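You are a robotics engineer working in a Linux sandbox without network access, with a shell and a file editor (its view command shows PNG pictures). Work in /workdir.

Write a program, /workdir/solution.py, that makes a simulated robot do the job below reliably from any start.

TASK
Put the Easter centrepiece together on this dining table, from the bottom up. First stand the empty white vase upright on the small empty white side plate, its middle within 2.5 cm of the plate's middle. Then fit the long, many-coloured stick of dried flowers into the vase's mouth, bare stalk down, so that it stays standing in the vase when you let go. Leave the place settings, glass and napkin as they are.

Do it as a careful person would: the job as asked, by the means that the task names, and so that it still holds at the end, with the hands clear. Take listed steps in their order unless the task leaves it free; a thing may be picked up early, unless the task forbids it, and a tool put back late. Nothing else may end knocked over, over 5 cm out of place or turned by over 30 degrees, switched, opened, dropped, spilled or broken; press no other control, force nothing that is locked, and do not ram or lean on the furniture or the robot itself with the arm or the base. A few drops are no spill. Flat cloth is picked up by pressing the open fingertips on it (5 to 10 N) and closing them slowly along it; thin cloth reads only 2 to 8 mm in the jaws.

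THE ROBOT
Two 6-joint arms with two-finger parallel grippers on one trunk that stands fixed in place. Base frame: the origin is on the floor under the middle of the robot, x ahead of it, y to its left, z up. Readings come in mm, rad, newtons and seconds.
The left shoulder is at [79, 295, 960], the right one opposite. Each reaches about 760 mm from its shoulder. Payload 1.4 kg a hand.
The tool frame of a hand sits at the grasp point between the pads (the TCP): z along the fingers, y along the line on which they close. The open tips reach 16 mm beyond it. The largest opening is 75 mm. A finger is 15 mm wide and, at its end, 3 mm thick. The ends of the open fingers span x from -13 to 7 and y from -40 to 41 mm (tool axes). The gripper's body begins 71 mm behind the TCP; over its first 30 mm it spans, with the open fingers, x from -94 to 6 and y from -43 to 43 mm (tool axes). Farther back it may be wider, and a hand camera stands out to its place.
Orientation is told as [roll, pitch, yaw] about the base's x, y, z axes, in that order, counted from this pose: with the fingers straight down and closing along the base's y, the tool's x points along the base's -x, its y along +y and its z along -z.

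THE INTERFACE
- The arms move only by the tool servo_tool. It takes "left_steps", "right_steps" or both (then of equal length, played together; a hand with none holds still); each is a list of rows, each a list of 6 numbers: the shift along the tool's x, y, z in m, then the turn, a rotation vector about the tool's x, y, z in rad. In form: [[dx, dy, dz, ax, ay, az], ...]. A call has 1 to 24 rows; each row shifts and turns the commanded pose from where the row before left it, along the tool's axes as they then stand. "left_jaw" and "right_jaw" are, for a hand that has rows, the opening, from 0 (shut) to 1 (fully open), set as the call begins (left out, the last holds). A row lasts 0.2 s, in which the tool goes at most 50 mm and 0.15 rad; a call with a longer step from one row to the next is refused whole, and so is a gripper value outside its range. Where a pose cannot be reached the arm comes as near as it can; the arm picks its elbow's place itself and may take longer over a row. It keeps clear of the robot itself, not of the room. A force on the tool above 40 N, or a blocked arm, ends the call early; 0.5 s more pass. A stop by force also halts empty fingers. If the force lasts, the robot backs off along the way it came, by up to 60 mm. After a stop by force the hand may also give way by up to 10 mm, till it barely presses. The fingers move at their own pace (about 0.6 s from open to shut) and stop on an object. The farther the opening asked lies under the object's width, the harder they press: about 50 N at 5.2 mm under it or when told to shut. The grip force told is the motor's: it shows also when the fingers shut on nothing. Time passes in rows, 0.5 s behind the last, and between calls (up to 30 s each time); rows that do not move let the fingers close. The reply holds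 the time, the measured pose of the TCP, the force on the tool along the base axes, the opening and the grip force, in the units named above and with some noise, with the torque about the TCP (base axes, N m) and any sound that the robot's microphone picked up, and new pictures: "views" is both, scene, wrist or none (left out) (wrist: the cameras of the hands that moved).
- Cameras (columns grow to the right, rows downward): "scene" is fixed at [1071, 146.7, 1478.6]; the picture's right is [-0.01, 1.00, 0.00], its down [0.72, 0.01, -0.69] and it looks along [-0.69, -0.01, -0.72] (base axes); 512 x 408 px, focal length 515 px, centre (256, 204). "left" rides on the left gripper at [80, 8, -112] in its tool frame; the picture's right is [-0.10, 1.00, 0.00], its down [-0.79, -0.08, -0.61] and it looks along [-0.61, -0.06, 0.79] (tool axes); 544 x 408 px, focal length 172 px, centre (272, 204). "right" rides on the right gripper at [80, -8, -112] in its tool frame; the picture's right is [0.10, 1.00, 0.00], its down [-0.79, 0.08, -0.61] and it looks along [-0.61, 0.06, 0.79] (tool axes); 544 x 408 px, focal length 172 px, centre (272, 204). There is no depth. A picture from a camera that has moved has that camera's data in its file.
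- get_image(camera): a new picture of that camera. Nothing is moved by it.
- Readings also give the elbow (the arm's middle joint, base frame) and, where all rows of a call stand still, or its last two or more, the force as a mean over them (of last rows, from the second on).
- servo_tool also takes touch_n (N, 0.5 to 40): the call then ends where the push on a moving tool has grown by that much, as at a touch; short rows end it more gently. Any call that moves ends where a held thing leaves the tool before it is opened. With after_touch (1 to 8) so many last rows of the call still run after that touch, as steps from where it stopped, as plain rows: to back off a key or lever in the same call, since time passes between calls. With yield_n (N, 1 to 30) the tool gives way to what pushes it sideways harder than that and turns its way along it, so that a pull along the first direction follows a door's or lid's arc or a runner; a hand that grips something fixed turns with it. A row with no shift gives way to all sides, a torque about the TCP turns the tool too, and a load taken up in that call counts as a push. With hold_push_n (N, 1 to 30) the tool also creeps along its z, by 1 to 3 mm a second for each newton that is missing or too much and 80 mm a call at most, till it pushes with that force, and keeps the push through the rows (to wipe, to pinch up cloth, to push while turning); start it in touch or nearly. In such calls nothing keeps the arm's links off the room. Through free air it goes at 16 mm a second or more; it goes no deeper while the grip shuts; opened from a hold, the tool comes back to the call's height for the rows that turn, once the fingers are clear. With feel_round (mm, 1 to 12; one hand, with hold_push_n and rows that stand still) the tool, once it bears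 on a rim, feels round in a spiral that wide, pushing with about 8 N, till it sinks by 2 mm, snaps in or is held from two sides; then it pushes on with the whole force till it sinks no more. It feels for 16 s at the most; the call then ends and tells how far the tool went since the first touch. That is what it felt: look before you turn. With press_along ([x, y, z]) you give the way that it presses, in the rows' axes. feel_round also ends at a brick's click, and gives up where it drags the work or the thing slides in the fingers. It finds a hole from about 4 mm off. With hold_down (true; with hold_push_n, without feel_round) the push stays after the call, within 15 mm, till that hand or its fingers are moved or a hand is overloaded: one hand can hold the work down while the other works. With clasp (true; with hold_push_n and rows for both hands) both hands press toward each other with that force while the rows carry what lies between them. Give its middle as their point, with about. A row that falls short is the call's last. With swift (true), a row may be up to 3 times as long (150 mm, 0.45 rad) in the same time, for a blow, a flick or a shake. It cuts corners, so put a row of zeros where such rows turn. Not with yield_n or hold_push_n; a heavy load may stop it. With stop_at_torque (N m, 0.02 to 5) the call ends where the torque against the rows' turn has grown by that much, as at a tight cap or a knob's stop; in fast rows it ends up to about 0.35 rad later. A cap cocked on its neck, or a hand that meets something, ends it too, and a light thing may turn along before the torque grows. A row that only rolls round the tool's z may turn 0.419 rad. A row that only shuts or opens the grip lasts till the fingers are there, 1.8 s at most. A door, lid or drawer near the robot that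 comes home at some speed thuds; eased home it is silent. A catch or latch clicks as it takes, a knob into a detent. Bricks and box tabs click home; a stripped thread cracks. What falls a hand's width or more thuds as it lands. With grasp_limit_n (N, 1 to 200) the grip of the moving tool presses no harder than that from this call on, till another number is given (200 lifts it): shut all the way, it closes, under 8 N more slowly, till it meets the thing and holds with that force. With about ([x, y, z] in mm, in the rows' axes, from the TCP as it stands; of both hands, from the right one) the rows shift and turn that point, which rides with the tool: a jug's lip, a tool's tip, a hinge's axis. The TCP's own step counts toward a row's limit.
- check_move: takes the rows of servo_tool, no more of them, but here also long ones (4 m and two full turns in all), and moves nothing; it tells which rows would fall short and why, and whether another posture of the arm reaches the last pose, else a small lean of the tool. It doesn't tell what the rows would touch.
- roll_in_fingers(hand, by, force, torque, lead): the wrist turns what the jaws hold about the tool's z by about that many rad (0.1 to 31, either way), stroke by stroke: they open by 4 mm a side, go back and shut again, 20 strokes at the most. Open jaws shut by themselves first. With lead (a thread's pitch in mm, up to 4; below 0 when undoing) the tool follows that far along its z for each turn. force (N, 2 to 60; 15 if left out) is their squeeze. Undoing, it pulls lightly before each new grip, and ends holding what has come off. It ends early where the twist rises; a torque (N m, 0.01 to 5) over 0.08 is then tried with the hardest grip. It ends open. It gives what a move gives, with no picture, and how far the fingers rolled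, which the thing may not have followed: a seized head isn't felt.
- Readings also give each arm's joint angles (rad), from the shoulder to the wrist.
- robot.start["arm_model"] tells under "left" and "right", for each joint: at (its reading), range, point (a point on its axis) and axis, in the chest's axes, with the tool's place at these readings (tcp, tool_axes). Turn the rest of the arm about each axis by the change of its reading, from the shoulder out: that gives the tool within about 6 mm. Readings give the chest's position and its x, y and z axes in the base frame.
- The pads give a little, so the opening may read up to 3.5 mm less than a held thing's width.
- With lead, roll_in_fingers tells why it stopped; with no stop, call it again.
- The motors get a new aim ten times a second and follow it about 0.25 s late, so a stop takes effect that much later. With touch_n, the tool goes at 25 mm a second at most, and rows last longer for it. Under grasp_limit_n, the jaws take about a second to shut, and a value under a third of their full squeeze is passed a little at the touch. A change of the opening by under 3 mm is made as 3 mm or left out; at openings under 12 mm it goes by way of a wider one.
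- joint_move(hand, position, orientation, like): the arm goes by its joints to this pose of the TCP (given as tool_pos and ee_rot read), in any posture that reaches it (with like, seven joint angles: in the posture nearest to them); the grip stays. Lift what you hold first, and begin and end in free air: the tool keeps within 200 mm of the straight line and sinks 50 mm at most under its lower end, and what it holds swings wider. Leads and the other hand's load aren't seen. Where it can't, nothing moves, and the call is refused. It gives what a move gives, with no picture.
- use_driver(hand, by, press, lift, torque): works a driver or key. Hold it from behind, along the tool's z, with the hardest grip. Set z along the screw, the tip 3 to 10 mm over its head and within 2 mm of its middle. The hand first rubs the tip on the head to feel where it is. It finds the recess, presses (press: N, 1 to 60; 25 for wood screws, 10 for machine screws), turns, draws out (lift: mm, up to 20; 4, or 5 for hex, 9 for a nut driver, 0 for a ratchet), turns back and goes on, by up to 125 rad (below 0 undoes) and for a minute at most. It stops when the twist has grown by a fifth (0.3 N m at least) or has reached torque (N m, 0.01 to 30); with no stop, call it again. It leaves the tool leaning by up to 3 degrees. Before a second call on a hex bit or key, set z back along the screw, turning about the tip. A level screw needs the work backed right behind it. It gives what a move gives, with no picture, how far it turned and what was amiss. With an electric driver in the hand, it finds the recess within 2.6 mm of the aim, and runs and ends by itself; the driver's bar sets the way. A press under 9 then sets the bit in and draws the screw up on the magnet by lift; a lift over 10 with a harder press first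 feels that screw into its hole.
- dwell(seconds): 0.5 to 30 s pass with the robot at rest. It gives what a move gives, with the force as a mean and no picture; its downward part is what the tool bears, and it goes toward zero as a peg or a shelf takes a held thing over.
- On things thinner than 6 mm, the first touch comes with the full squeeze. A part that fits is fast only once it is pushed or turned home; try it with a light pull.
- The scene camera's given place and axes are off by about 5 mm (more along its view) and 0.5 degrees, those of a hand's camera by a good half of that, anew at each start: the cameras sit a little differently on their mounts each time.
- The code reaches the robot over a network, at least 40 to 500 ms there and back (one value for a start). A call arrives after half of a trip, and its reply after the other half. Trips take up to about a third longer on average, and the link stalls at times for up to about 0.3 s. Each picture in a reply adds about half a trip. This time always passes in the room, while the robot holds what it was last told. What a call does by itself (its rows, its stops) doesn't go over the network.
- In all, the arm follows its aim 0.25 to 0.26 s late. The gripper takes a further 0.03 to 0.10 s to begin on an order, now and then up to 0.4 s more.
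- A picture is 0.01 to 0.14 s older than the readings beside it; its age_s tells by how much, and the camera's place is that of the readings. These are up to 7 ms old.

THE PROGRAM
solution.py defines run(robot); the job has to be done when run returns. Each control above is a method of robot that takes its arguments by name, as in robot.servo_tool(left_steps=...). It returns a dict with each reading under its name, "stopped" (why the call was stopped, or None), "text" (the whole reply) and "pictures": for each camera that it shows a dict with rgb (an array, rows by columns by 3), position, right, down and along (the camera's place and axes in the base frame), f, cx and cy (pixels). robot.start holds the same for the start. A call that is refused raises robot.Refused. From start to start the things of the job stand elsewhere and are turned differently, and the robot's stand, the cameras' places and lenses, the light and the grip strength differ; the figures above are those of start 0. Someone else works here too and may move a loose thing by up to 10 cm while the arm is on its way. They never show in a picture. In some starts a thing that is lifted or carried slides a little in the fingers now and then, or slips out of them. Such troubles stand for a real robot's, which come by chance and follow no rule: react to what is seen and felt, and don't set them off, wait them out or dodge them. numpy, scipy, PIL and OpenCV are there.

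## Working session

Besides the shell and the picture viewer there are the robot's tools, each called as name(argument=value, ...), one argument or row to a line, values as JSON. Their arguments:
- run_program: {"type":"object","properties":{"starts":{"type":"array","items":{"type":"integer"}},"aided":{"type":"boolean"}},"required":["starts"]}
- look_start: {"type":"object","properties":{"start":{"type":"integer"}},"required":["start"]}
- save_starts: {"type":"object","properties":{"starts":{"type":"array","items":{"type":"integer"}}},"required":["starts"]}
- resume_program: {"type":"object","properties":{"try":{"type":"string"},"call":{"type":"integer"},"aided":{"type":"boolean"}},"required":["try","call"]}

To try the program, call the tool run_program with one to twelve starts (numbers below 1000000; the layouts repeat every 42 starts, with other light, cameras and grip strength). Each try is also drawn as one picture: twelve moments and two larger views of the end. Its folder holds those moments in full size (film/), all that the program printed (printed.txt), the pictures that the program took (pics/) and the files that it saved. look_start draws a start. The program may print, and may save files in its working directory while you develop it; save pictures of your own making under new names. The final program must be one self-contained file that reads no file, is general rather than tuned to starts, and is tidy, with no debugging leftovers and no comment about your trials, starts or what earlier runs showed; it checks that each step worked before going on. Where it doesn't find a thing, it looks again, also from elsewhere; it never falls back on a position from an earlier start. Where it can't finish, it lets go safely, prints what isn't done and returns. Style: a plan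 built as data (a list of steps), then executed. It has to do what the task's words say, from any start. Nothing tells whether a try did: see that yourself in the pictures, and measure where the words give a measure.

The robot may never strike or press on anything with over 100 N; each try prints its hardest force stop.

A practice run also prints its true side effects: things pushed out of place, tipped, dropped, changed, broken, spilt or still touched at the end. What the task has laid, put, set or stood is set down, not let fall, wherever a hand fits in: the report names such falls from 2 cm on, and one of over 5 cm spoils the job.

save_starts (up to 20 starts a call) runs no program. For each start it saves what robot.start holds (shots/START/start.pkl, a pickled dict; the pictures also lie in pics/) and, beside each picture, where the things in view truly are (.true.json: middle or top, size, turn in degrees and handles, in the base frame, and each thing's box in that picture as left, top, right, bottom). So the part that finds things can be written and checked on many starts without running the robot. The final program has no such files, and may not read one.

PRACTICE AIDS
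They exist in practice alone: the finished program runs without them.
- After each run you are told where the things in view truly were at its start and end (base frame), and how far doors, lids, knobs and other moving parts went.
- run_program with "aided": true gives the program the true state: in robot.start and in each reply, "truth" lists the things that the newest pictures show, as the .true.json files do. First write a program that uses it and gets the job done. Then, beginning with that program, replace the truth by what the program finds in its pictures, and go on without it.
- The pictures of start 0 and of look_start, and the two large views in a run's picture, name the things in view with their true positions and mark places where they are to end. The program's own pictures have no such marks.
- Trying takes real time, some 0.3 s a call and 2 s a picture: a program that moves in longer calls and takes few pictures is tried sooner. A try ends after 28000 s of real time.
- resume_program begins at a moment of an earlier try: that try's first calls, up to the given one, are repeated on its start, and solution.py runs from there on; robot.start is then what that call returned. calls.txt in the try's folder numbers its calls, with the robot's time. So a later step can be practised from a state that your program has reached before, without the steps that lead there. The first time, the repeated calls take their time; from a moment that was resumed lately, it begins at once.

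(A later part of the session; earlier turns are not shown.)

```bash
cd /workdir && cat src/f_planning.py
```

```text
# ------------------------------------------------------------------ planning

ROOMY, TIGHT = 45.0, 12.0
PLINTH_FRONT, PLINTH_TOP = 155.0, 880.0
MAST = [0, 0, 50, 0, 2000, 0]
# Balls that cover the hand, in the tool frame: x, y, z, radius. A finger's y counts from its pad.
FINGER_BALLS = np.array([[0, 2, 8, 8], [-8, 5, -14, 13], [-14, 10, -40, 20], [-65, 13, -55, 26]])
BODY_BALLS = np.array([[-12, -25, -75, 21], [-12, 25, -75, 21], [-75, -25, -75, 22], [-75, 25, -75, 22],
                       [-44, 0, -110, 30], [-44, 0, -150, 30], [-44, 0, -185, 32], [-95, 0, -170, 40],
                       [25, 0, -125, 8], [55, 0, -125, 8], [87, 0, -123, 18]])
# Balls on the upper arm, the forearm and the wrist: link, share of its length, radius.
LINK_BALLS = ((0, 0.4, 50), (0, 0.7, 50), (1, 0, 55), (1, 0.25, 55), (1, 0.5, 50), (1, 0.75, 45), (2, 0, 42), (2, 1, 38))
# Balls along a thing's axis: distance from its foot or tip, radius.
AXIS_BALLS = {Vase: np.array([[50, 52], [85, 53], [110, 53]]),
              Stick: np.array([[s, 5 if s < 110 else STICK_RADIUS] for s in np.linspace(5, 345, 15)])}

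HOVER, NEAR, WITHDRAW = 95.0, 40.0, 90.0
VASE_CARRY, PINCH_OPENING = 40.0, 52.0
STICK_LIFT, STICK_OPENING, DRAG_OPENING = 160.0, 52.0, 46.0
# The stick's way into the vase: its lean, its tip's offset towards the lean, its tip's height over the foot.
INSERTION = ((np.radians(12), -5, 160), (np.radians(18), -18, 70), (np.radians(27), -33, VASE_FLOOR + 2))


def with_radius(centres, radius):
    return np.concatenate([centres, np.broadcast_to(radius, centres.shape[:-1])[..., None]], -1)


def in_base(pose, points):
    return pose.position[..., None, :] + points @ np.swapaxes(pose.rotation, -1, -2)


def thing_balls(thing):
    (origin, axis), (places, radii) = thing, AXIS_BALLS[type(thing)].T
    return with_radius(origin[..., None, :] + places[:, None] * axis[..., None, :], radii)


def arm_balls(base, joints, opening):
    """The balls of the fingers, and those of the rest of the arm."""
    places, pose = skeleton(base, joints)
    fingers = np.vstack([(FINGER_BALLS + [0, opening / 2, 0, 0]) * [1, sign, 1, 1] for sign in (-1, 1)])
    links = np.stack([with_radius(places[k] + share * (places[k + 1] - places[k]), radius)
                      for k, share, radius in LINK_BALLS], -2)
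    fingers, body = (with_radius(in_base(pose, balls[:, :3]), balls[:, 3]) for balls in (fingers, BODY_BALLS))
    return fingers, np.concatenate([body, links], -2)


def columns_of(thing):
    """A thing as upright columns: x, y, radius, bottom, top, rounding."""
    if isinstance(thing, Vase):
        return [[*(thing.foot + VASE_HEIGHT * thing.axis)[:2], VASE_RADIUS, 0, thing.foot[2] + VASE_HEIGHT, 0]]
    if isinstance(thing, Stick):
        return ball_columns(thing_balls(thing))
    if isinstance(thing, Napkin):
        inward = heading(thing.heading)
        wings = [NAPKIN_WING[0] * inward + sign * NAPKIN_WING[1] * np.cross(UP, inward) for sign in (-1, 1)]
        return ([[*(thing.fold + t * wing)[:2], 4, 0, TABLE + (1 - t) * NAPKIN_HEIGHT, 0]
                 for wing in wings for t in np.linspace(0, 0.9, 6)]
                + [[*(thing.fold + GLASS_OFFSET * inward)[:2], GLASS_RADIUS, 0, TABLE + GLASS_HEIGHT, 0]])
    return [[*thing[:2], PLATE_RADIUS, 0, TABLE + PLATE_HEIGHT, 0]]


def ball_columns(balls):
    return [[x, y, 0, z, z, radius] for x, y, z, radius in balls]


class Room:
    """One arm among the things, the other arm and the robot's own stand. Gaps are in mm."""

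    def __init__(self, arm, other, things):
        self.arm = arm
        self.columns = np.array([MAST, *ball_columns(np.vstack(arm_balls(other.base, other.joints, 0)) + [0, 0, 0, 20]),
                                 *(column for thing in things for column in columns_of(thing))], np.float32)

    def gap(self, balls, floor):
        x, y, z, radius = np.moveaxis(balls.astype(np.float32), -1, 0)
        gap = np.minimum(z - floor, np.hypot(np.maximum(x - PLINTH_FRONT, 0), np.maximum(z - PLINTH_TOP, 0)))
        for cx, cy, size, bottom, top, rounding in self.columns:
            out, off = np.sqrt((x - cx) ** 2 + (y - cy) ** 2) - size, np.maximum(z - top, bottom - z)
            gap = np.minimum(gap, np.sqrt(np.maximum(out, 0) ** 2 + np.maximum(off, 0) ** 2)
                             + np.minimum(np.maximum(out, off), 0) - rounding)
        return (gap - radius).min(-1)

    def arm_gap(self, joints, opening, held=None, floors=(SETTINGS_TOP, SETTINGS_TOP)):
        """The least gap around the arm and what it holds; nearness to a joint's limit counts as a small gap."""
        gap = np.minimum(600 * self.arm.margin(joints), 3 * ROOMY)
        fingers, rest = arm_balls(self.arm.base, joints[gap > -ROOMY], opening)
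        gaps = [gap[gap > -ROOMY], self.gap(fingers, floors[0]), self.gap(rest, floors[1])]
        if held is not None:
            balls = thing_balls(held)
            centres = in_base(forward(self.arm.base, joints[gap > -ROOMY]), balls[:, :3])
            gaps.append(self.gap(with_radius(centres, balls[:, 3]), floors[0]))
        gap[gap > -ROOMY] = np.min(gaps, axis=0)
        return gap

    def pose_gap(self, poses, opening):
        """The least gap over several poses of a hand that may come down to the table."""
        return np.min([self.arm_gap(self.arm.solve(pose), opening, floors=(0, TABLE + 20)) for pose in poses], axis=0)


def raised(pose, height):
    return Pose(pose.position + height * UP, pose.rotation)


def hovering(pose):
    """Over a pose, and drawn back the more the fingers tilt."""
    return Pose(pose.position + HOVER * UP - 40 * pose.rotation[..., 2] * [1, 1, 0], pose.rotation)


def approach_poses(pose):
    return [hovering(pose), raised(pose, NEAR), pose]


def withdrawn(pose):
    return Pose(pose.position - WITHDRAW * pose.rotation[..., 2], pose.rotation)


def pick(arrays, index):
    return type(arrays)(*(a[index] for a in arrays))


def hand_pose(held, point, attitude):
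    """The tool's pose that has a held thing's foot or tip at this point and its axis along the attitude's z."""
    origin, axis = held
    side = unit(np.array([0.0, 1.0, 0.0]) - axis * axis[..., 1:2])
    rotation = attitude @ np.stack([np.cross(side, axis), side, axis], -2)
    return Pose(point - apply(rotation, origin), rotation)


def clear_path(start, goal, spread, gaps):
    """The straight way between two sets of numbers, bent as little as keeps it clear."""
    t, spread = np.linspace(0, 1, 21)[:, None], np.tile(spread, 2)

    def paths(x):
        once, twice = np.split(x[:, None], 2, axis=-1)
        return start + t * (goal - start) + np.sin(np.pi * t) * once + np.sin(2 * np.pi * t) * twice

    def score(x, _):
        return -(np.maximum(ROOMY - gaps(paths(x)), 0) ** 2).mean(1) - 3 * ((x / spread) ** 2).sum(1)

    for scale, samples in ((1, 96), (2.5, 400)):
        path = paths(maximise(score, 0 * spread, scale * spread, rounds=9, samples=samples)[0][None])
        gap = gaps(path)[0]
        if gap.min() > min(2 * TIGHT, gap[0] - 3, gap[-1] - 3):
            return path[0, 1:]
    raise Setback("no clear way")


def plan_route(room, goal, opening, held=None):
    path = clear_path(room.arm.joints, goal, np.array([0.15, 0.2, 0.25, 0.25, 0.25, 0.25]),
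                      lambda joints: room.arm_gap(joints, opening, held))
    return path[::-1][::int(np.clip(1.4 / np.abs(path - path[-1]).max(), 1, 20))][::-1]


def plan_post(room, targets, scene, shunned):
    """Joint angles at which a hand's camera sees the targets and the arm hinders neither work nor the scene camera."""
    arm = room.arm
    sights = unit(scene - targets)

    def score(joints, _=None):
        pose = forward(arm.base, joints)
        eye = Eye(pose.position + pose.rotation @ arm.mount.position, arm.mount.axes @ pose.rotation.transpose(0, 2, 1))
        u, v = np.moveaxis(arm.lens.project(eye, targets[None]) / [arm.lens.width, arm.lens.height], -1, 0)
        seen = ramp(np.min([u, 1 - u, v, 0.43 - v], axis=0), -0.15, 0.04).mean(1)
        balls = np.concatenate(arm_balls(arm.base, joints, 0), -2)[..., None, :]
        offsets, radius = balls[..., :3] - targets, balls[..., 3]
        hindrance = [(length(offsets[..., :2]) - radius).min((1, 2)) - 230,
                     (np.sign(arm.base[1]) * balls[..., 1] - radius).min((1, 2)) - 220,
                     (length(offsets - sights * dot(offsets, sights)) - radius).min((1, 2)) - 50,
                     2 * (room.arm_gap(joints, FULL_OPENING) - 90), eye.position[:, 2] - 1030,
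                     *(length(eye.position - place) - 150 for place in shunned)]
        return (300 * seen - 0.15 * length(eye.position[:, None] - targets).mean(1) + np.minimum(hindrance, 0).sum(0)
                - 4 * length(joints - arm.joints))

    seeds = np.random.default_rng(0).uniform([-1.3, -1.2, 0.6, -1.3, -1.3, -1.5], [1.3, 0.8, 2.6, 1.3, 1.3, 1.5], (3000, 6))
    values = score(seeds)
    joints, best = max((maximise(score, seeds[k], np.full(6, 0.15), rounds=8, samples=120)
                        for k in np.argsort(-values)[:3]), key=lambda found: found[1])
    return joints if best > score(arm.joints[None])[0] + 15 else None


# The vase is pinched by its wall, at the side, with the fingers tilted as much as the reach needs.

def rim_pinches(side, tilt):
    """The vase in the tool's frame, for a pinch on this side with this tilt."""
    depth = np.interp(tilt, np.radians([30, 45, 58, 66]), [27, 23, 17, 13])
    ahead = (7 / np.cos(tilt) + depth * np.tan(tilt) - 13) / 2
    to_tool = FINGERS_DOWN @ turn(1, tilt)
    return Vase(apply(to_tool, -vector(ahead, side * (VASE_RADIUS + VASE_BORE) / 2, VASE_HEIGHT - depth)), to_tool @ UP)


def best_yaws(room, held, foot):
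    """For each hold of the vase: the best heading for the hand with the vase at this place, and its merit."""
    swivel = degrees(-90, 90, 7.5)
    yaws = bearing(foot - room.arm.base) + swivel
    pose = hand_pose(Vase(held.foot[:, None], held.axis[:, None]), foot, turn(2, yaws))
    gaps = room.pose_gap(approach_poses(pose), PINCH_OPENING)
    merits = np.where(gaps > TIGHT, np.minimum(gaps, ROOMY) - 8 * swivel ** 2, -np.inf)
    return yaws[merits.argmax(1)], merits.max(1)


def plan_pinch(room, vase, spot):
    """Merit, hold and the hand's heading for taking the vase to a spot."""
    side, tilt = grid([-1, 1], degrees(27, 69, 3))
    held = rim_pinches(side, tilt)
    (yaws, taking), (_, leaving) = best_yaws(room, held, vase.foot), best_yaws(room, held, spot.foot)
    merits = taking + leaving - 80 * (tilt - np.radians(42)) ** 2
    return merits.max(), pick(held, merits.argmax()), yaws[merits.argmax()]


def plan_carry(room, held, foot, yaw):
    """The way of the upright vase from where it hangs to this place and heading."""
    arm = room.arm
    start = np.r_[in_base(arm.pose, held.foot[None])[0], bearing(arm.pose.rotation[:, 1]) - np.pi / 2]
    start[3] = yaw + (start[3] - yaw + np.pi) % (2 * np.pi) - np.pi

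    def joints(x):
        return arm.solve(hand_pose(held, x[..., :3], turn(2, x[..., 3])))

    def gaps(x):
        pose = forward(arm.base, joints(x))
        balls = thing_balls(Vase(x[..., :3], np.broadcast_to(UP, pose.position.shape)))
        return np.minimum(room.arm_gap(joints(x), 0), room.gap(balls, TABLE) + 15)

    return joints(clear_path(start, np.r_[foot, yaw], np.array([20, 20, 8, 0.25]), gaps))


# The stick is taken across its flowers, from above, with the fingertips just over the table. The bare stalk would snap.

StickGrip = namedtuple("StickGrip", "held spin place")


def stick_grips(places):
    """Grips at these distances from the tip, with the hand either way round, leaning and rolled."""
    place, way, lean, roll = grid(places, [-1, 1], degrees(-20, 30, 10), degrees(-20, 20, 10))
    along = vector(way * np.cos(lean), 0, -np.sin(lean))
    below = 16 * np.cos(lean) + 6.5 * np.abs(np.sin(lean)) + STICK_OPENING / 2 * np.abs(np.sin(roll)) + 4 - STICK_RADIUS
    held = Stick(vector(0, 0, below / np.cos(lean)) - place[:, None] * along, along)
    return StickGrip(held, roll + np.pi * (way > 0), place), 25 * np.abs(roll) + 10 * np.abs(lean - 0.2)


def grip_at(grips, k):
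    return StickGrip(pick(grips.held, k), grips.spin[k], grips.place[k])


def grip_pose(grip, stick):
    lean = np.arccos(stick.along[2])
    return hand_pose(grip.held, stick.tip, turn(2, bearing(stick.along)) @ turn(1, lean) @ turn(2, grip.spin))


def insertion_poses(held, vase, azimuth, twist):
    return [hand_pose(held, vase.foot + offset * heading(azimuth) + height * UP,
                      turn(2, azimuth) @ turn(1, lean) @ turn(2, twist)) for lean, offset, height in INSERTION]


def plan_insertion(room, held, vase, joints):
    """Merit, the way that the stick will lean and the hand's twist about it, near the given joint angles."""
    azimuth, twist = grid(degrees(0, 345, 15), degrees(0, 345, 15))
    poses = insertion_poses(held, vase, azimuth, twist)
    gaps = room.pose_gap([*poses, withdrawn(poses[-1])], FULL_OPENING)
    merits = np.where(gaps > TIGHT, np.minimum(gaps, ROOMY) - 6 * length(room.arm.solve(poses[0]) - joints), -np.inf)
    return merits.max(), azimuth[merits.argmax()], twist[merits.argmax()]


def plan_stick_pick(room, stick, vase):
    """Merit and grip for lifting the stick and standing it in the vase."""
    grips, awkward = stick_grips([196, 226, 257, 289])
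    pose = grip_pose(grips, stick)
    gaps = room.pose_gap([*approach_poses(pose), raised(pose, STICK_LIFT)], STICK_OPENING)
    merits = np.where(gaps > 1.5 * TIGHT, np.minimum(gaps, ROOMY) - awkward - 0.15 * np.abs(grips.place - STICK_BALANCE), -np.inf)
    best = -np.inf, None
    for k in np.argsort(-merits)[:min(8, np.isfinite(merits).sum())]:
        grip = grip_at(grips, k)
        lifted = room.arm.solve(raised(grip_pose(grip, stick), STICK_LIFT))
        best = max(best, (merits[k] + plan_insertion(room, grip.held, vase, lifted)[0], grip), key=lambda plan: plan[0])
    return best


def slid(stick, distance):
    return Stick(stick.tip - distance * stick.along, stick.along)


def free_run(room, views, stick, way):
    """How far the stick can slide towards its tip (1) or its head (-1)."""
    reach = np.arange(25.0, 300.0, 10.0)
    points = slid(stick, way * reach[:, None] - STICK_LENGTH * (way < 0)).tip
    free = bare_runner(views, points) & (room.gap(with_radius(points, TIGHT)[:, None], 0) > 0)
    return np.append(reach[~free], reach[-1])[0] - reach[0]


def plan_stick_drag(room, stick, distance):
    """Merit, grip and length of the best stroke that draws the stick along itself, at most by this distance."""
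    grips, awkward = stick_grips([124, 140, 160, 196, 226, 257, 289])
    gaps, best = np.inf, (-np.inf, None, 0)
    for stroke in np.linspace(0, distance, 1 + int(abs(distance) / 15)):
        gaps = np.minimum(gaps, room.pose_gap(approach_poses(grip_pose(grips, slid(stick, stroke))), DRAG_OPENING))
        merits = np.where(gaps > TIGHT / 2, abs(stroke) + 2 * np.minimum(gaps, ROOMY) - awkward, -np.inf)
        if abs(stroke) > 25:
            best = max(best, (merits.max(), grip_at(grips, merits.argmax()), stroke), key=lambda plan: plan[0])
    return best
```

```bash
cd /workdir && cat src/g_job.py
```

```text
# ------------------------------------------------------------------- the job

WORK_CENTRE, WORK_REACH, MOVED_REACH = np.array([550.0, 80.0]), 420, 130
# How far the vase may be off the plate's middle and lean: what is aimed at, and what will do at a pinch.
WELL_PLACED, PLACED = (12.0, np.radians(4.5)), (19.0, np.radians(9))
ATTEMPTS, SEARCHES, PLACINGS = 16, 5, 3

# How a thing is held: the jaws' force, the widths that they can read, and how far it can swivel and slide in them.
Hold = namedtuple("Hold", "force widths swivel slide")
HOLDS = {"vase": Hold(200, (2.5, 26), 0.4, 16), "stick": Hold(4, (12, 40), 1.2, 32)}
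DEEP_PINCH = 7.5  # a pinch that spans the wall's curve reads at least this width


class Job:
    """What is known of the table, and the steps that work on it."""

    def __init__(self, robot):
        self.robot, self.rig = robot, Rig()
        self.arms = {side: Arm(robot, side, self.rig) for side in BASES}
        self.things, self.seen, self.views, self.overviews = {}, set(), [], []
        self.calibrated, self.placings = {"scene"}, 0
        self.arm = self.holding = self.held = self.grip = self.pose_for = None
        self.yaw = self.azimuth = self.twist = 0.0

    # Looking

    def take_pictures(self):
        reply = self.robot.servo_tool(left_steps=[STILL], right_steps=[STILL], views="both")
        for arm in self.arms.values():
            arm.reply = reply
            self.rig.doubt(arm.side, arm.read_joints())
        self.views = [View(camera, shot, self.arms[camera].read_joints() if camera in self.arms else None)
                      for camera, shot in reply["pictures"].items()]
        self.rig.place(self.views)

    def search_area(self, name):
        if name not in self.seen:
            return WORK_CENTRE, WORK_REACH
        return KINDS[name].numbers(self.things[name])[:2], MOVED_REACH

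    def locate(self, views):
        """The things that are not in a hand and that one picture at least shows well."""
        found = {"plate": locate_plate(views, *self.search_area("plate"))[0]}
        if self.holding != "vase":
            vase = locate_vase(views, *self.search_area("vase"))[0]
            on_plate = length(vase.foot - found["plate"]) < PLATE_RADIUS
            found["vase"] = locate_vase_on_plate(views, vase.foot)[0] if on_plate else vase
        if self.holding != "stick":
            sticks = [locate_lying_stick(views)] + ([locate_standing_stick(views, found["vase"])] if "vase" in found else [])
            found["stick"] = max(sticks, key=lambda stick: stick[1])[0]
        self.ratings = {name: np.round([KINDS[name].fit(view, view.eye, thing, 1)[0] for view in views], 2).tolist() for name, thing in found.items()}
        return {name: thing for name, thing in found.items()
                if any(KINDS[name].fit(view, view.eye, thing, 1)[0] > KINDS[name].least for view in views)}

    def look(self):
        """Updates the things and the calibration from new pictures."""
        self.take_pictures()
        seen = self.locate([view for view in self.views if view.camera in self.calibrated])
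        marks = {name: thing for name, thing in seen.items() if name != "stick" or thing.along[2] == 0}
        for view in self.views:
            if marks and view.camera in self.arms:
                self.rig.align(view, marks)
        sightings = [sight(view, name, thing) for view in self.views for name, thing in marks.items()]
        sightings = [s for s in sightings if s.rating > KINDS[s.name].least]
        if sightings:
            seen.update(self.rig.learn(sightings, marks))
            self.calibrated.update(s.view.camera for s in sightings)
        self.rig.place(self.views)
        self.things.update(seen)
        self.seen = set(seen)

    def room(self, arm, **changes):
        """The room around an arm, without what is held and with some things put elsewhere or left out."""
        other = next(other for other in self.arms.values() if other is not arm)
        things = {**self.things, **changes, self.holding: None}
        return Room(arm, other, [thing for thing in things.values() if thing is not None])

    def find_napkin(self):
        """The napkin stands in the hands' way; it is looked for until two looks together leave no doubt."""
        if "plate" in self.things and (len(self.overviews) < 6 or "napkin" not in self.things):
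            self.overviews = self.overviews[-6:] + self.views
            self.rig.place(self.overviews)
            napkin = locate_napkin(self.overviews, self.things["plate"], 300)
            if napkin:
                self.things["napkin"] = napkin

    def take_posts(self, shunned):
        """Takes both hands clear of the work, to where their cameras see it; tells whether one moved."""
        targets = np.vstack([np.atleast_2d(KINDS[name].marks(thing) if name in KINDS else thing.fold + 80 * UP)
                             for name, thing in self.things.items()] or [vector(*WORK_CENTRE, TABLE)])
        scene, moved = np.array(self.robot.start["pictures"]["scene"]["position"], float), False
        for arm in sorted(self.arms.values(), key=lambda arm: arm is not self.arm):
            room = self.room(arm)
            post = plan_post(room, targets, scene, shunned)
            if post is not None:
                arm.opening, moved = FULL_OPENING, True
                arm.follow(plan_route(room, post, FULL_OPENING))
        self.arm = None
        return moved

    def survey(self):
        """Finds all things with the hands clear of them, from other places if need be."""
        shunned = []
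        self.look()
        self.find_napkin()
        for _ in range(SEARCHES):
            if self.take_posts(shunned) or shunned:
                self.look()
                self.find_napkin()
            missing = sorted(set(KINDS) - self.seen | {"napkin"} - set(self.things))
            if not missing:
                return
            shunned = shunned[-4:] + [view.eye.position[0] for view in self.views if view.camera in self.arms]
        raise DeadEnd("not in sight: " + ", ".join(missing))

    def spot(self):
        return Vase(self.things["plate"] + PLATE_WELL * UP, UP)

    def vase_is_on_plate(self):
        vase, fussy = self.things["vase"], self.placings < PLACINGS and not self.stick_is_in_vase()
        offset, lean = WELL_PLACED if fussy else PLACED
        middle = vase.foot + VASE_HEIGHT / 2 * vase.axis
        return length((middle - self.things["plate"])[:2]) < offset and vase.axis[2] > np.cos(lean)

    def stick_is_in_vase(self):
        return self.things["stick"].along[2] > 0.7

    # Moves that both things need

    def approach(self, name, opening):
        """Brings the open fingers around a thing, looking twice on the way down."""
        arm, planned = self.arm, self.pose_for(self.things[name])
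        arm.opening = opening
        arm.follow(plan_route(self.room(arm), arm.solve(hovering(planned)), opening))
        for height in (NEAR, 0):
            self.look()
            pose = self.pose_for(self.things[name])
            if name not in self.seen or length(pose.position - planned.position) > 25:
                raise Setback(f"the {name} is no longer where it was")
            if not height:
                arm.move(raised(pose, 0.8 * NEAR), SLOW)
            arm.move(raised(pose, height), STEADY if height else SLOW)
        arm.settle()
        if length(arm.miss()) > 9:
            raise Setback(f"the fingers did not get around the {name}")

    def close_on(self, name):
        hold = HOLDS[name]
        self.arm.set_jaws(0, hold.force)
        if not hold.widths[0] < self.arm.read("width") < hold.widths[1]:
            raise Setback(f"the fingers missed the {name}")
        self.holding, self.arm.trail = name, [self.arm.aim]

    def check_hold(self):
        """Looks at the room and at how the thing sits in the fingers; gives where it is."""
        arm, name = self.arm, self.holding
        self.look()
        if arm.read("width") < HOLDS[name].widths[0]:
            raise Setback(f"the {name} has slipped out of the fingers")
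        held, offset, rating = locate_held(self.views, arm.side, KINDS[name].fit, arm.pose, self.held, HOLDS[name])
        if rating < 0.6 * KINDS[name].least:
            raise Setback(f"it cannot be seen how the {name} sits in the fingers")
        self.held = held
        self.rig.shift(arm.side, offset)
        return carried(arm.pose, held)

    def release(self, opening):
        arm = self.arm
        self.things[self.holding], self.holding = carried(arm.pose, self.held), None
        if arm.weight:
            arm.bear(0, arm.load_point)
        arm.set_jaws(opening)

    def rise(self):
        """Lifts the open hand off what it has let go."""
        arm = self.arm
        for goal in approach_poses(arm.goal)[1::-1]:
            arm.move_towards(goal)

    def back_out(self):
        """After a setback: puts back what is held and lifts the hand clear."""
        arm, name = self.arm, self.holding
        self.seen, self.holding = set(), None
        if arm is None:
            return
        if name:
            arm.set_jaws(0, HOLDS[name].force)
            if arm.read("width") > HOLDS[name].widths[0]:
                arm.follow([aim + arm.misreading for aim in arm.trail[::-1]], STEADY)
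        arm.bear(0, arm.load_point)
        if arm.opening == 0:
            arm.set_jaws(PINCH_OPENING)
        if arm.pose.position[2] < TABLE + NAPKIN_HEIGHT + NEAR:
            self.rise()

    # The vase

    def reach_for_vase(self):
        (merit, self.held, self.yaw), self.arm = max(
            ((plan_pinch(self.room(arm, vase=None), self.things["vase"], self.spot()), arm) for arm in self.arms.values()),
            key=lambda plan: plan[0][0])
        if not np.isfinite(merit):
            raise Setback("no hand can take the vase to the plate")
        self.pose_for = lambda vase: hand_pose(self.held, vase.foot, swing(UP, vase.axis) @ turn(2, self.yaw))
        self.approach("vase", PINCH_OPENING)

    def pinch_vase(self):
        arm = self.arm
        self.close_on("vase")
        for _ in range(2):
            if arm.read("width") < DEEP_PINCH:
                arm.set_jaws(PINCH_OPENING)
                self.rig.shift(arm.side, 5 * UP)
                arm.move(self.pose_for(self.things["vase"]), SLOW)
                self.close_on("vase")

    def lift_vase(self):
        arm = self.arm
        arm.bear(VASE_WEIGHT, self.held.foot + 0.45 * VASE_HEIGHT * self.held.axis)
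        arm.move(raised(arm.goal, TABLE + VASE_CARRY - self.things["vase"].foot[2]), SLOW)
        self.check_hold()

    def carry_vase(self):
        arm = self.arm
        for _ in range(4):
            room, spot = self.room(arm), self.spot()
            (self.yaw,), (merit,) = best_yaws(room, Vase(self.held.foot[None], self.held.axis[None]), spot.foot)
            if not np.isfinite(merit):
                raise Setback("the vase cannot be stood on the plate in this hold")
            arm.follow(plan_carry(room, self.held, spot.foot + (VASE_CARRY - PLATE_WELL) * UP, self.yaw), STEADY)
            arm.settle()
            vase = self.check_hold()
            if "plate" in self.seen and length((vase.foot - self.spot().foot)[:2]) < 15 and vase.axis[2] > np.cos(0.1):
                return
        raise Setback("the vase did not get over the plate")

    def set_vase_down(self):
        arm, pose = self.arm, self.pose_for(self.spot())
        arm.move(raised(pose, 20), SLOW)
        arm.settle()
        arm.move(raised(pose, -3), SLOW)
        self.release(PINCH_OPENING)
        self.placings += 1
        self.rise()

    # The stick

    def best_pick(self, stick):
        """The best hand and grip for the stick once the vase is on the plate, with their merit."""
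        plans = [(*plan_stick_pick(self.room(arm, stick=None, vase=self.spot()), stick, self.spot()), arm)
                 for arm in self.arms.values()]
        return max(plans, key=lambda plan: plan[0])

    def take_stick(self, opening):
        self.held = self.grip.held
        self.pose_for = lambda stick: grip_pose(self.grip, stick)
        self.approach("stick", opening)
        self.close_on("stick")

    def best_drag(self):
        """Merit, grip, stroke and hand for drawing the stick along itself towards where it can be taken."""
        stick, plans = self.things["stick"], [(-np.inf, None, 0, None)]
        for way in (1, -1):
            goal = next((far + 25 for far in range(20, 260, 20) if np.isfinite(self.best_pick(slid(stick, way * far))[0])), 0)
            for arm in self.arms.values():
                room = self.room(arm, stick=None)
                plans.append((*plan_stick_drag(room, stick, way * min(goal, free_run(room, self.views, stick, way))), arm))
        return max(plans, key=lambda plan: plan[0])

    def draw_stick_free(self):
        """Where no grip on the stick will do, draws it along itself to where one does."""
        for _ in range(3):
            if self.stick_is_in_vase() or np.isfinite(self.best_pick(self.things["stick"])[0]):
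                return
            merit, self.grip, stroke, self.arm = self.best_drag()
            if not np.isfinite(merit):
                return
            self.take_stick(DRAG_OPENING)
            drawn = self.pose_for(slid(self.things["stick"], stroke))
            for pose in (raised(self.arm.goal, 2), raised(drawn, 2), drawn):
                self.arm.move(pose, SLOW)
            self.release(STICK_OPENING)
            self.rise()
            self.survey()

    def lift_stick(self):
        merit, self.grip, self.arm = self.best_pick(self.things["stick"])
        if not np.isfinite(merit):
            raise Setback("the stick lies where no hand can take it")
        self.take_stick(STICK_OPENING)
        pose = self.arm.goal
        self.arm.move(raised(pose, NEAR), SLOW)
        self.arm.move(raised(pose, STICK_LIFT))
        self.check_hold()

    def raise_stick_over_vase(self):
        arm = self.arm
        for _ in range(5):
            room, vase = self.room(arm), self.things["vase"]
            merit, self.azimuth, self.twist = plan_insertion(room, self.held, vase, arm.joints)
            if not np.isfinite(merit) or not self.vase_is_on_plate():
                raise Setback("the stick cannot be stood in the vase")
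            arm.follow(plan_route(room, arm.solve(self.insertion()[0]), 0, self.held), STEADY)
            self.check_hold()
            if "vase" in self.seen and length(self.insertion()[0].position - arm.pose.position) < 25:
                return
        raise Setback("the stick did not get over the vase")

    def insertion(self):
        return insertion_poses(self.held, self.things["vase"], self.azimuth, self.twist)

    def stand_stick_in_vase(self):
        arm, (over, inside, leaning) = self.arm, self.insertion()
        arm.move(over, SLOW)
        arm.move(inside, SLOW)
        tip = self.check_hold().tip - self.things["vase"].foot
        if length(tip[:2]) > VASE_BORE or tip[2] > VASE_HEIGHT:
            raise Setback("the stalk did not go into the vase")
        arm.move(self.insertion()[-1], SLOW)
        self.release(FULL_OPENING)
        arm.move_towards(withdrawn(arm.goal))


Goal = namedtuple("Goal", "wording reached steps")
PLAN = [
    Goal("stand the vase on the side plate", Job.vase_is_on_plate,
         [Job.draw_stick_free, Job.reach_for_vase, Job.pinch_vase, Job.lift_vase, Job.carry_vase, Job.set_vase_down]),
    Goal("stand the flower stick in the vase", Job.stick_is_in_vase,
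         [Job.draw_stick_free, Job.lift_stick, Job.raise_stick_over_vase, Job.stand_stick_in_vase]),
]


def run(robot):
    job, pending, upset = Job(robot), PLAN, False
    for attempt in range(ATTEMPTS + 1):
        try:
            if upset:
                job.back_out()
            upset = False
            job.survey()
            pending = [goal for goal in PLAN if not goal.reached(job)]
            if not pending or attempt == ATTEMPTS:
                break
            for step in pending[0].steps:
                step(job)
        except (Setback, robot.Refused) as setback:
            print("Setback:", setback)
            upset = True
        except DeadEnd as dead_end:
            print("Giving up:", dead_end)
            break
    for goal in pending:
        print("Not done:", goal.wording)
```

```bash
cd /workdir && cat src/c_vision.py
```

```text
# -------------------------------------------------------------------- vision

EDGE_BINS = 12
UNSEEN = 0.25
# Colour name: hue range in degrees, least saturation, least brightness.
COLOURS = {"runner": (135, 195, 0.18, 10), "purple": (240, 300, 0.2, 25), "magenta": (320, 358, 0.42, 25),
           "leaf": (65, 120, 0.35, 15), "straw": (26, 56, 0.24, 55), "daffodil": (25, 56, 0.62, 45)}

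Eye = namedtuple("Eye", "position axes")


def ramp(x, low, high):
    return np.clip((x - low) / (high - low), 0, 1)


def in_camera(eye, points):
    return (points - eye.position[:, None]) @ eye.axes.transpose(0, 2, 1)


class View:
    """A picture as colour maps and directed edges, with the camera that took it."""

    def __init__(self, camera, shot, joints=None):
        self.camera, self.joints = camera, joints
        self.told = self.eye = Eye(np.array([shot["position"]], float),
                                   np.array([[shot["right"], shot["down"], shot["along"]]], float))
        self.focal, self.centre = float(shot["f"]), np.array([shot["cx"], shot["cy"]], float) - 0.5
        image = self.white_balanced(np.asarray(shot["rgb"], np.float32)[..., :3])
        self.height, self.width = image.shape[:2]
        hue, saturation, value = cv2.split(cv2.cvtColor(cv2.GaussianBlur(image, (0, 0), 0.8), cv2.COLOR_RGB2HSV))
        self.maps = {name: ramp(hue, low - 5, low + 5) * ramp(hue, high + 5, high - 5)
                     * ramp(saturation, least - 0.05, least + 0.05) * ramp(value, 0.8 * dim, 1.2 * dim)
                     for name, (low, high, least, dim) in COLOURS.items()}
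        self.maps["pale"] = ramp(saturation, 0.28, 0.18) * ramp(value, 55, 80)
        self.maps["dark"] = ramp(value, 60, 35) * (1 - self.maps["runner"])
        robot = (value < 55) & (saturation * value < 9)
        self.hidden = cv2.dilate(cv2.morphologyEx(robot.astype(np.uint8), cv2.MORPH_OPEN, np.ones((7, 7))),
                                 np.ones((5, 5))) > 0
        self.edges = self.edge_distances(image.mean(2))
        self.blurred = {}

    @staticmethod
    def white_balanced(image):
        brightness, top = image.mean(2), image.max(2)
        greyish = (np.ptp(image, axis=2) < 0.3 * top) & (top < 250) & (top > 5)
        if greyish.sum() < 100:
            return image
        white = np.median(image[greyish & (brightness >= np.percentile(brightness[greyish], 70))], axis=0)
        return image * (200 / white)

    def edge_distances(self, grey):
        """For each way that an edge can brighten: the distance to the nearest such edge of something pale."""
        smooth = cv2.GaussianBlur(grey, (0, 0), 0.9)
        dx, dy = (cv2.Sobel(smooth, cv2.CV_32F, *order) for order in ((1, 0), (0, 1)))
        edges = cv2.Canny((4 * dx).astype(np.int16), (4 * dy).astype(np.int16), 60, 130, L2gradient=True) > 0
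        edges &= (cv2.dilate(self.maps["pale"], np.ones((5, 5))) > 0.5) & ~self.hidden
        way = np.arctan2(dy, dx)
        return np.array([cv2.distanceTransform((~(edges & (np.cos(way - a) > 0.9))).astype(np.uint8), cv2.DIST_L2, 5)
                         for a in np.arange(EDGE_BINS) * 2 * np.pi / EDGE_BINS])

    def project(self, eye, points):
        local = in_camera(eye, points)
        return self.centre + self.focal * local[..., :2] / np.maximum(local[..., 2:], 1e-3)

    def on_level(self, pixels, z):
        """Where the rays through these pixels meet a level plane."""
        (position,), (axes,) = self.eye
        rays = np.c_[(pixels - self.centre) / self.focal, np.ones(len(pixels))] @ axes
        return position + rays * ((z - position[2]) / np.minimum(rays[:, 2:], -1e-3))

    def indices(self, pixels):
        column = np.clip(pixels[..., 0] + 0.5, 0, self.width - 1).astype(np.intp)
        row = np.clip(pixels[..., 1] + 0.5, 0, self.height - 1).astype(np.intp)
        return row, column, (column > 0) & (column < self.width - 1) & (row > 0) & (row < self.height - 1)

    def colour(self, name, pixels, blur):
        blur = max(0.5, round(2 * blur) / 2)
        if (name, blur) not in self.blurred:
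            self.blurred[name, blur] = cv2.GaussianBlur(self.maps[name], (0, 0), blur)
        flat = np.clip(pixels, -50, 5000).reshape(len(pixels), -1, 2).astype(np.float32)
        return cv2.remap(self.blurred[name, blur], flat, None, cv2.INTER_LINEAR).reshape(pixels.shape[:-1])

    def trace(self, eye, line, blur, darker=0.0):
        """How well each piece of a line lies on an edge that is brighter on its left."""
        pixels = self.project(eye, line)
        step = np.diff(pixels, axis=1)
        row, column, inside = self.indices(pixels[:, 1:] - step / 2)
        way = np.rint(np.arctan2(-step[..., 0], step[..., 1]) * (EDGE_BINS / 2 / np.pi)).astype(np.intp)
        fit = 1 / (1 + (self.edges[way % EDGE_BINS, row, column] / blur) ** 2)
        if darker:
            other = self.edges[(way + EDGE_BINS // 2) % EDGE_BINS, row, column]
            fit = np.maximum(fit, darker / (1 + (other / blur) ** 2))
        return np.where(inside & ~self.hidden[row, column], fit, UNSEEN)


def circle(centre, front, side, radius, angles):
    return centre[:, None] + radius * (np.cos(angles)[..., None] * front[:, None]
                                       + np.sin(angles)[..., None] * side[:, None])


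def vase_fit(view, eye, vase, blur):
    """Rates upright or leaning vases by the two edges of the rim, the outline and the pale body."""
    foot, axis = np.broadcast_arrays(*vase, eye.position)[:2]
    to_eye = eye.position - foot
    level = to_eye - axis * dot(to_eye, axis)
    front = unit(level)
    side = np.cross(axis, front)
    mouth, whole = foot + VASE_HEIGHT * axis, np.linspace(0, 2 * np.pi, 29)
    half = np.arccos(np.clip(VASE_RADIUS / np.maximum(length(level), 1), 0, 1))[:, None]
    low, high = (circle(centre, front, side, radius, half * np.array([-1, 1]))
                 for centre, radius in ((foot, VASE_FOOT), (mouth, VASE_RADIUS)))
    flanks = low[:, :, None] + np.linspace(0.08, 0.97, 10)[:, None] * (high - low)[:, :, None]
    base = circle(foot + 4 * axis, front, side, VASE_FOOT, 0.9 * half * np.linspace(-1, 1, 13))
    edges = np.concatenate([
        view.trace(eye, circle(mouth, front, side, VASE_RADIUS, whole), blur, 0.6),
        view.trace(eye, circle(mouth, front, side, VASE_BORE, -whole), blur),
        view.trace(eye, flanks[:, 0, ::-1], blur, 0.7),
        view.trace(eye, flanks[:, 1], blur, 0.7),
        view.trace(eye, base, blur, 0.7)], axis=1)
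    body = np.concatenate([circle(foot + z * axis, front, side, VASE_RADIUS, 0.6 * half * np.linspace(-1, 1, 4))
                           for z in (20, 60, 100)], axis=1)
    return edges.mean(1) - 0.5 * view.colour("runner", view.project(eye, body), 1).mean(1)


def plate_fit(view, eye, centre, blur):
    """Rates side plates by their outline and their plain pale face."""
    centre = np.broadcast_arrays(centre, eye.position)[0] + PLATE_HEIGHT * UP
    front, side, whole = np.eye(3)[:1], np.eye(3)[1:2], np.linspace(0, 2 * np.pi, 49)
    outline = view.trace(eye, circle(centre, front, side, PLATE_RADIUS, whole), blur + 0.5)
    face, around = (view.project(eye, circle(centre, front, side, PLATE_RADIUS + gap, whole[::3])) for gap in (-12, 8))
    return (0.8 * outline.mean(1) - 0.5 * view.colour("runner", face, 1).mean(1)
            + 0.2 * view.colour("runner", around, 1).mean(1))


def stick_fit(view, eye, stick, blur):
    """Rates sticks by each band's colour on them against that colour beside them; from the head's end, petals look dark."""
    tip, along = np.broadcast_arrays(*stick, eye.position)[:2]
    to_eye = eye.position - tip
    front = unit(to_eye - along * dot(to_eye, along))
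    side = np.cross(along, front)
    end_on = 0.7 * ramp(dot(unit(to_eye - STICK_BALANCE * along), along), 0.5, 0.75)[..., None] * (along[:, 2:, None] > 0.5)
    total = weights = 0
    for name, start, end, radius in STICK_BANDS:
        count = int((end - start) / 7)
        places = start + (np.arange(count) + 0.5) * (end - start) / count
        across = np.array([[0.65, -0.75], [1, 0], [0.65, 0.75], [0, -1 - 5 / radius], [0, 1 + 5 / radius]]) * radius
        section = across[:, :1] * front[:, None] + across[:, 1:] * side[:, None]
        points = (tip[:, None] + places[:, None] * along[:, None])[:, :, None] + section[:, None]
        pixels = view.project(eye, points.reshape(len(tip), -1, 3)).reshape(len(tip), count, 5, 2)
        seen = view.colour(name, pixels, blur)
        if start and end_on.any():
            seen = np.maximum(seen, end_on * view.colour("dark", pixels, blur))
        weight = 0.6 if name == "straw" else 1.0
        total = total + weight * (seen[..., :3].mean(2) - seen[..., 3:].mean(2)).sum(1)
        weights += weight * count
    return total / weights


def napkin_fit(view, eye, napkin, blur):
    """Rates standing napkins by the daffodils on their wings and the runner around their feet."""
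    fold, inward = napkin.fold[:, None], heading(napkin.heading)[:, None]
    across = np.cross(UP, inward)
    wings = [NAPKIN_WING[0] * inward + sign * NAPKIN_WING[1] * across for sign in (-1, 1)]

    def mean(name, places):
        out, up = np.array(places).T[..., None]
        points = np.concatenate([fold + out * wing + up * NAPKIN_HEIGHT * UP for wing in wings], axis=1)
        return view.colour(name, view.project(eye, points), blur).mean(1)

    printed = [(a, b) for a in (0.2, 0.3, 0.4, 0.5, 0.6) for b in (0.12, 0.22, 0.32, 0.42, 0.52) if a + b < 0.86]
    border = [(a, b) for a in np.linspace(0.04, 0.85, 8) for b in (0.04, 0.92 - a)] + [(0.04, b) for b in (0.3, 0.6)]
    outside = [(a, b) for a in np.linspace(0, 1, 8) for b in (-0.07, 1.08 - a)]
    return (mean("daffodil", printed) - mean("daffodil", outside)
            - 0.7 * mean("runner", border) + 0.5 * mean("runner", outside))


def blur_at(progress, coarse):
    return coarse ** (1 - progress)


def best_of(rate, seeds, spread, coarse=3.0, keep=3, apart=30.0):
    """Refines the most promising seeds that lie apart; gives (parameters, rating) pairs, best first."""
    values = np.concatenate([rate(seeds[k:k + 2000], coarse) for k in range(0, len(seeds), 2000)])
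    found = []
    for _ in range(keep):
        seed = seeds[values.argmax()]
        found.append(maximise(lambda x, progress: rate(x, blur_at(progress, coarse)), seed, spread,
                              rounds=4 + len(spread)))
        values = np.where(length(seeds[:, :2] - seed[:2]) < apart, -np.inf, values)
        if not np.isfinite(values.max()):
            break
    return sorted(found, key=lambda f: -f[1])


def jointly(fit, views, thing, blur):
    return np.mean([fit(view, view.eye, thing, blur) for view in views], axis=0)


def spots(centre, reach, step):
    offsets = np.arange(-reach, reach + step / 2, step)
    points = np.stack(grid(offsets, offsets), -1)
    return centre[:2] + points[length(points) <= 1.01 * reach]


def tinted_pixels(view, name, count):
    pixels = np.argwhere(view.maps[name] > 0.6)[:, ::-1]
    return pixels[np.linspace(0, len(pixels) - 1, min(count, len(pixels))).astype(int)].astype(float)


def locate_vase(views, centre, reach):
    def vase(x):
        return Vase(vector(x[..., 0], x[..., 1], TABLE), UP)
    x, rating = best_of(lambda x, blur: jointly(vase_fit, views, vase(x), blur), spots(centre, reach, 6), [4, 4])[0]
    return vase(x), rating


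def locate_vase_on_plate(views, centre):
    """Off the plate's middle the vase leans, with one side of its foot on the rising rim."""
    def vase(x):
        axis = unit(vector(x[..., 2], x[..., 3], 1))
        height = TABLE + PLATE_WELL + VASE_FOOT * length(axis[..., :2])
        return Vase(vector(x[..., 0] - VASE_HEIGHT * axis[..., 0], x[..., 1] - VASE_HEIGHT * axis[..., 1], height), axis)
    mouths, leans = spots(centre, 18, 3), spots(np.zeros(2), 0.16, 0.08)
    mouth, lean = grid(np.arange(len(mouths)), np.arange(len(leans)))
    x, rating = best_of(lambda x, blur: jointly(vase_fit, views, vase(x), blur), np.c_[mouths[mouth], leans[lean]],
                        [3, 3, 0.04, 0.04], keep=2, apart=6)[0]
    return vase(x), rating


def locate_plate(views, centre, reach):
    def plate(x):
        return vector(x[..., 0], x[..., 1], TABLE)
    x, rating = best_of(lambda x, blur: jointly(plate_fit, views, plate(x), blur), spots(centre, reach, 7), [4, 4])[0]
    return plate(x), rating


def lying_stick(x):
    """From the place of its point of balance and its heading."""
    along = heading(x[..., 2])
    return Stick(vector(x[..., 0], x[..., 1], TABLE + STICK_RADIUS) - STICK_BALANCE * along, along)


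def lying_seeds(view):
    seeds = [np.zeros((1, 3))]
    for name, start, end, _ in STICK_BANDS[1:4]:
        places = view.on_level(tinted_pixels(view, name, 25), TABLE + 1.5 * STICK_RADIUS)
        index, angle = grid(np.arange(len(places)), degrees(0, 354, 6))
        seeds.append(np.c_[(places[index] + (STICK_BALANCE - (start + end) / 2) * heading(angle))[:, :2], angle])
    return np.concatenate(seeds)


def locate_lying_stick(views):
    x, rating = best_of(lambda x, blur: jointly(stick_fit, views, lying_stick(x), blur),
                        np.concatenate([lying_seeds(view) for view in views]), [6, 6, 0.05], keep=2, apart=15)[0]
    return lying_stick(x), rating


def locate_standing_stick(views, vase):
    def stick(x):
        return Stick(vase.foot + vector(x[..., 0], x[..., 1], VASE_FLOOR), unit(vector(x[..., 2], x[..., 3], 1)))
    azimuth, offset = grid(degrees(0, 355, 5), np.linspace(-38, 22, 9))
    way = heading(azimuth)[:, :2]
    seeds = np.c_[offset[:, None] * way, ((VASE_BORE - STICK_RADIUS - offset) / VASE_HEIGHT)[:, None] * way]
    x, rating = best_of(lambda x, blur: jointly(stick_fit, views, stick(x), blur), seeds, [5, 5, 0.04, 0.04], keep=2)[0]
    return stick(x), rating


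def locate_held(views, side, fit, pose, held, play):
    """Where a thing lies in the tool's frame after it may have swivelled and slid, and how far off the hand is.

    The hand's own camera shows the first; the other two show both together.
    """
    spread = np.r_[0.025, play.swivel / 8, 0.025, play.slide / 5, 1.5, play.slide / 5, 5, 5, 5]

    def moved(x):
        turned = spin(x[..., :3])
        return type(held)(apply(turned, held[0] + x[..., 3:6]), turned @ held[1])

    def ratings(x, blur):
        origin, axis = carried(pose, moved(x))
        return np.array([fit(view, view.eye, type(held)(origin + x[:, 6:] * (view.camera != side), axis), blur)
                         for view in views])

    swivel, slide = grid(np.arange(-play.swivel, play.swivel, 0.03), np.linspace(-play.slide, play.slide, 9))
    seeds = np.c_[np.outer(swivel, [0, 1, 0]), np.outer(slide, held[1]), np.zeros((len(slide), 3))]
    x, _ = best_of(lambda x, blur: ratings(x, blur).mean(0) - 0.006 * np.log1p((x / spread) ** 2).sum(1),
                   seeds, spread * [1, 0.5, 1, 1, 1, 1, 1, 1, 1], coarse=5, keep=2, apart=0.1)[0]
    locate_held.last = np.round(ratings(x[None], 1)[:, 0], 2), np.round(x[:3], 2), np.round(x[3:])
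    return moved(x), x[6:], ratings(x[None], 1).max()


def locate_napkin(views, centre, reach):
    """The standing napkin near a place, or None where the pictures leave it in doubt."""
    def napkin(x):
        return Napkin(vector(x[..., 0], x[..., 1], TABLE), x[..., 2])
    places = np.concatenate([view.on_level(tinted_pixels(view, "daffodil", 100), TABLE + 50) for view in views])
    places = places[length(places[:, :2] - centre[:2]) < reach]
    if not len(places):
        return None
    index, angle, sign = grid(np.arange(0, len(places), 1 + len(places) // 200), degrees(0, 345, 15), [-1, 1])
    wing = NAPKIN_WING[0] * heading(angle) + (sign * NAPKIN_WING[1])[:, None] * heading(angle + np.pi / 2)
    seeds = np.c_[(places[index] - 0.35 * wing)[:, :2], angle]
    (best, rating), *others = best_of(lambda x, blur: jointly(napkin_fit, views, napkin(x), blur + 0.5), seeds,
                                      [10, 10, 0.15], keep=8, apart=30)
    rivals = [value for x, value in others if length(x[:2] - best[:2]) > 30 or np.cos(x[2] - best[2]) < 0.9]
    locate_napkin.last = best, rating, rivals[:1]
    return napkin(best) if rating > 1.12 * max(rivals + [0.12]) else None


def bare_runner(views, points):
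    """Whether some picture shows nothing but the runner under each point."""
    points = (points * [1, 1, 0] + TABLE * UP)[None]
    return np.max([view.colour("runner", view.project(view.eye, points), 1)[0] for view in views], axis=0) > 0.5
```

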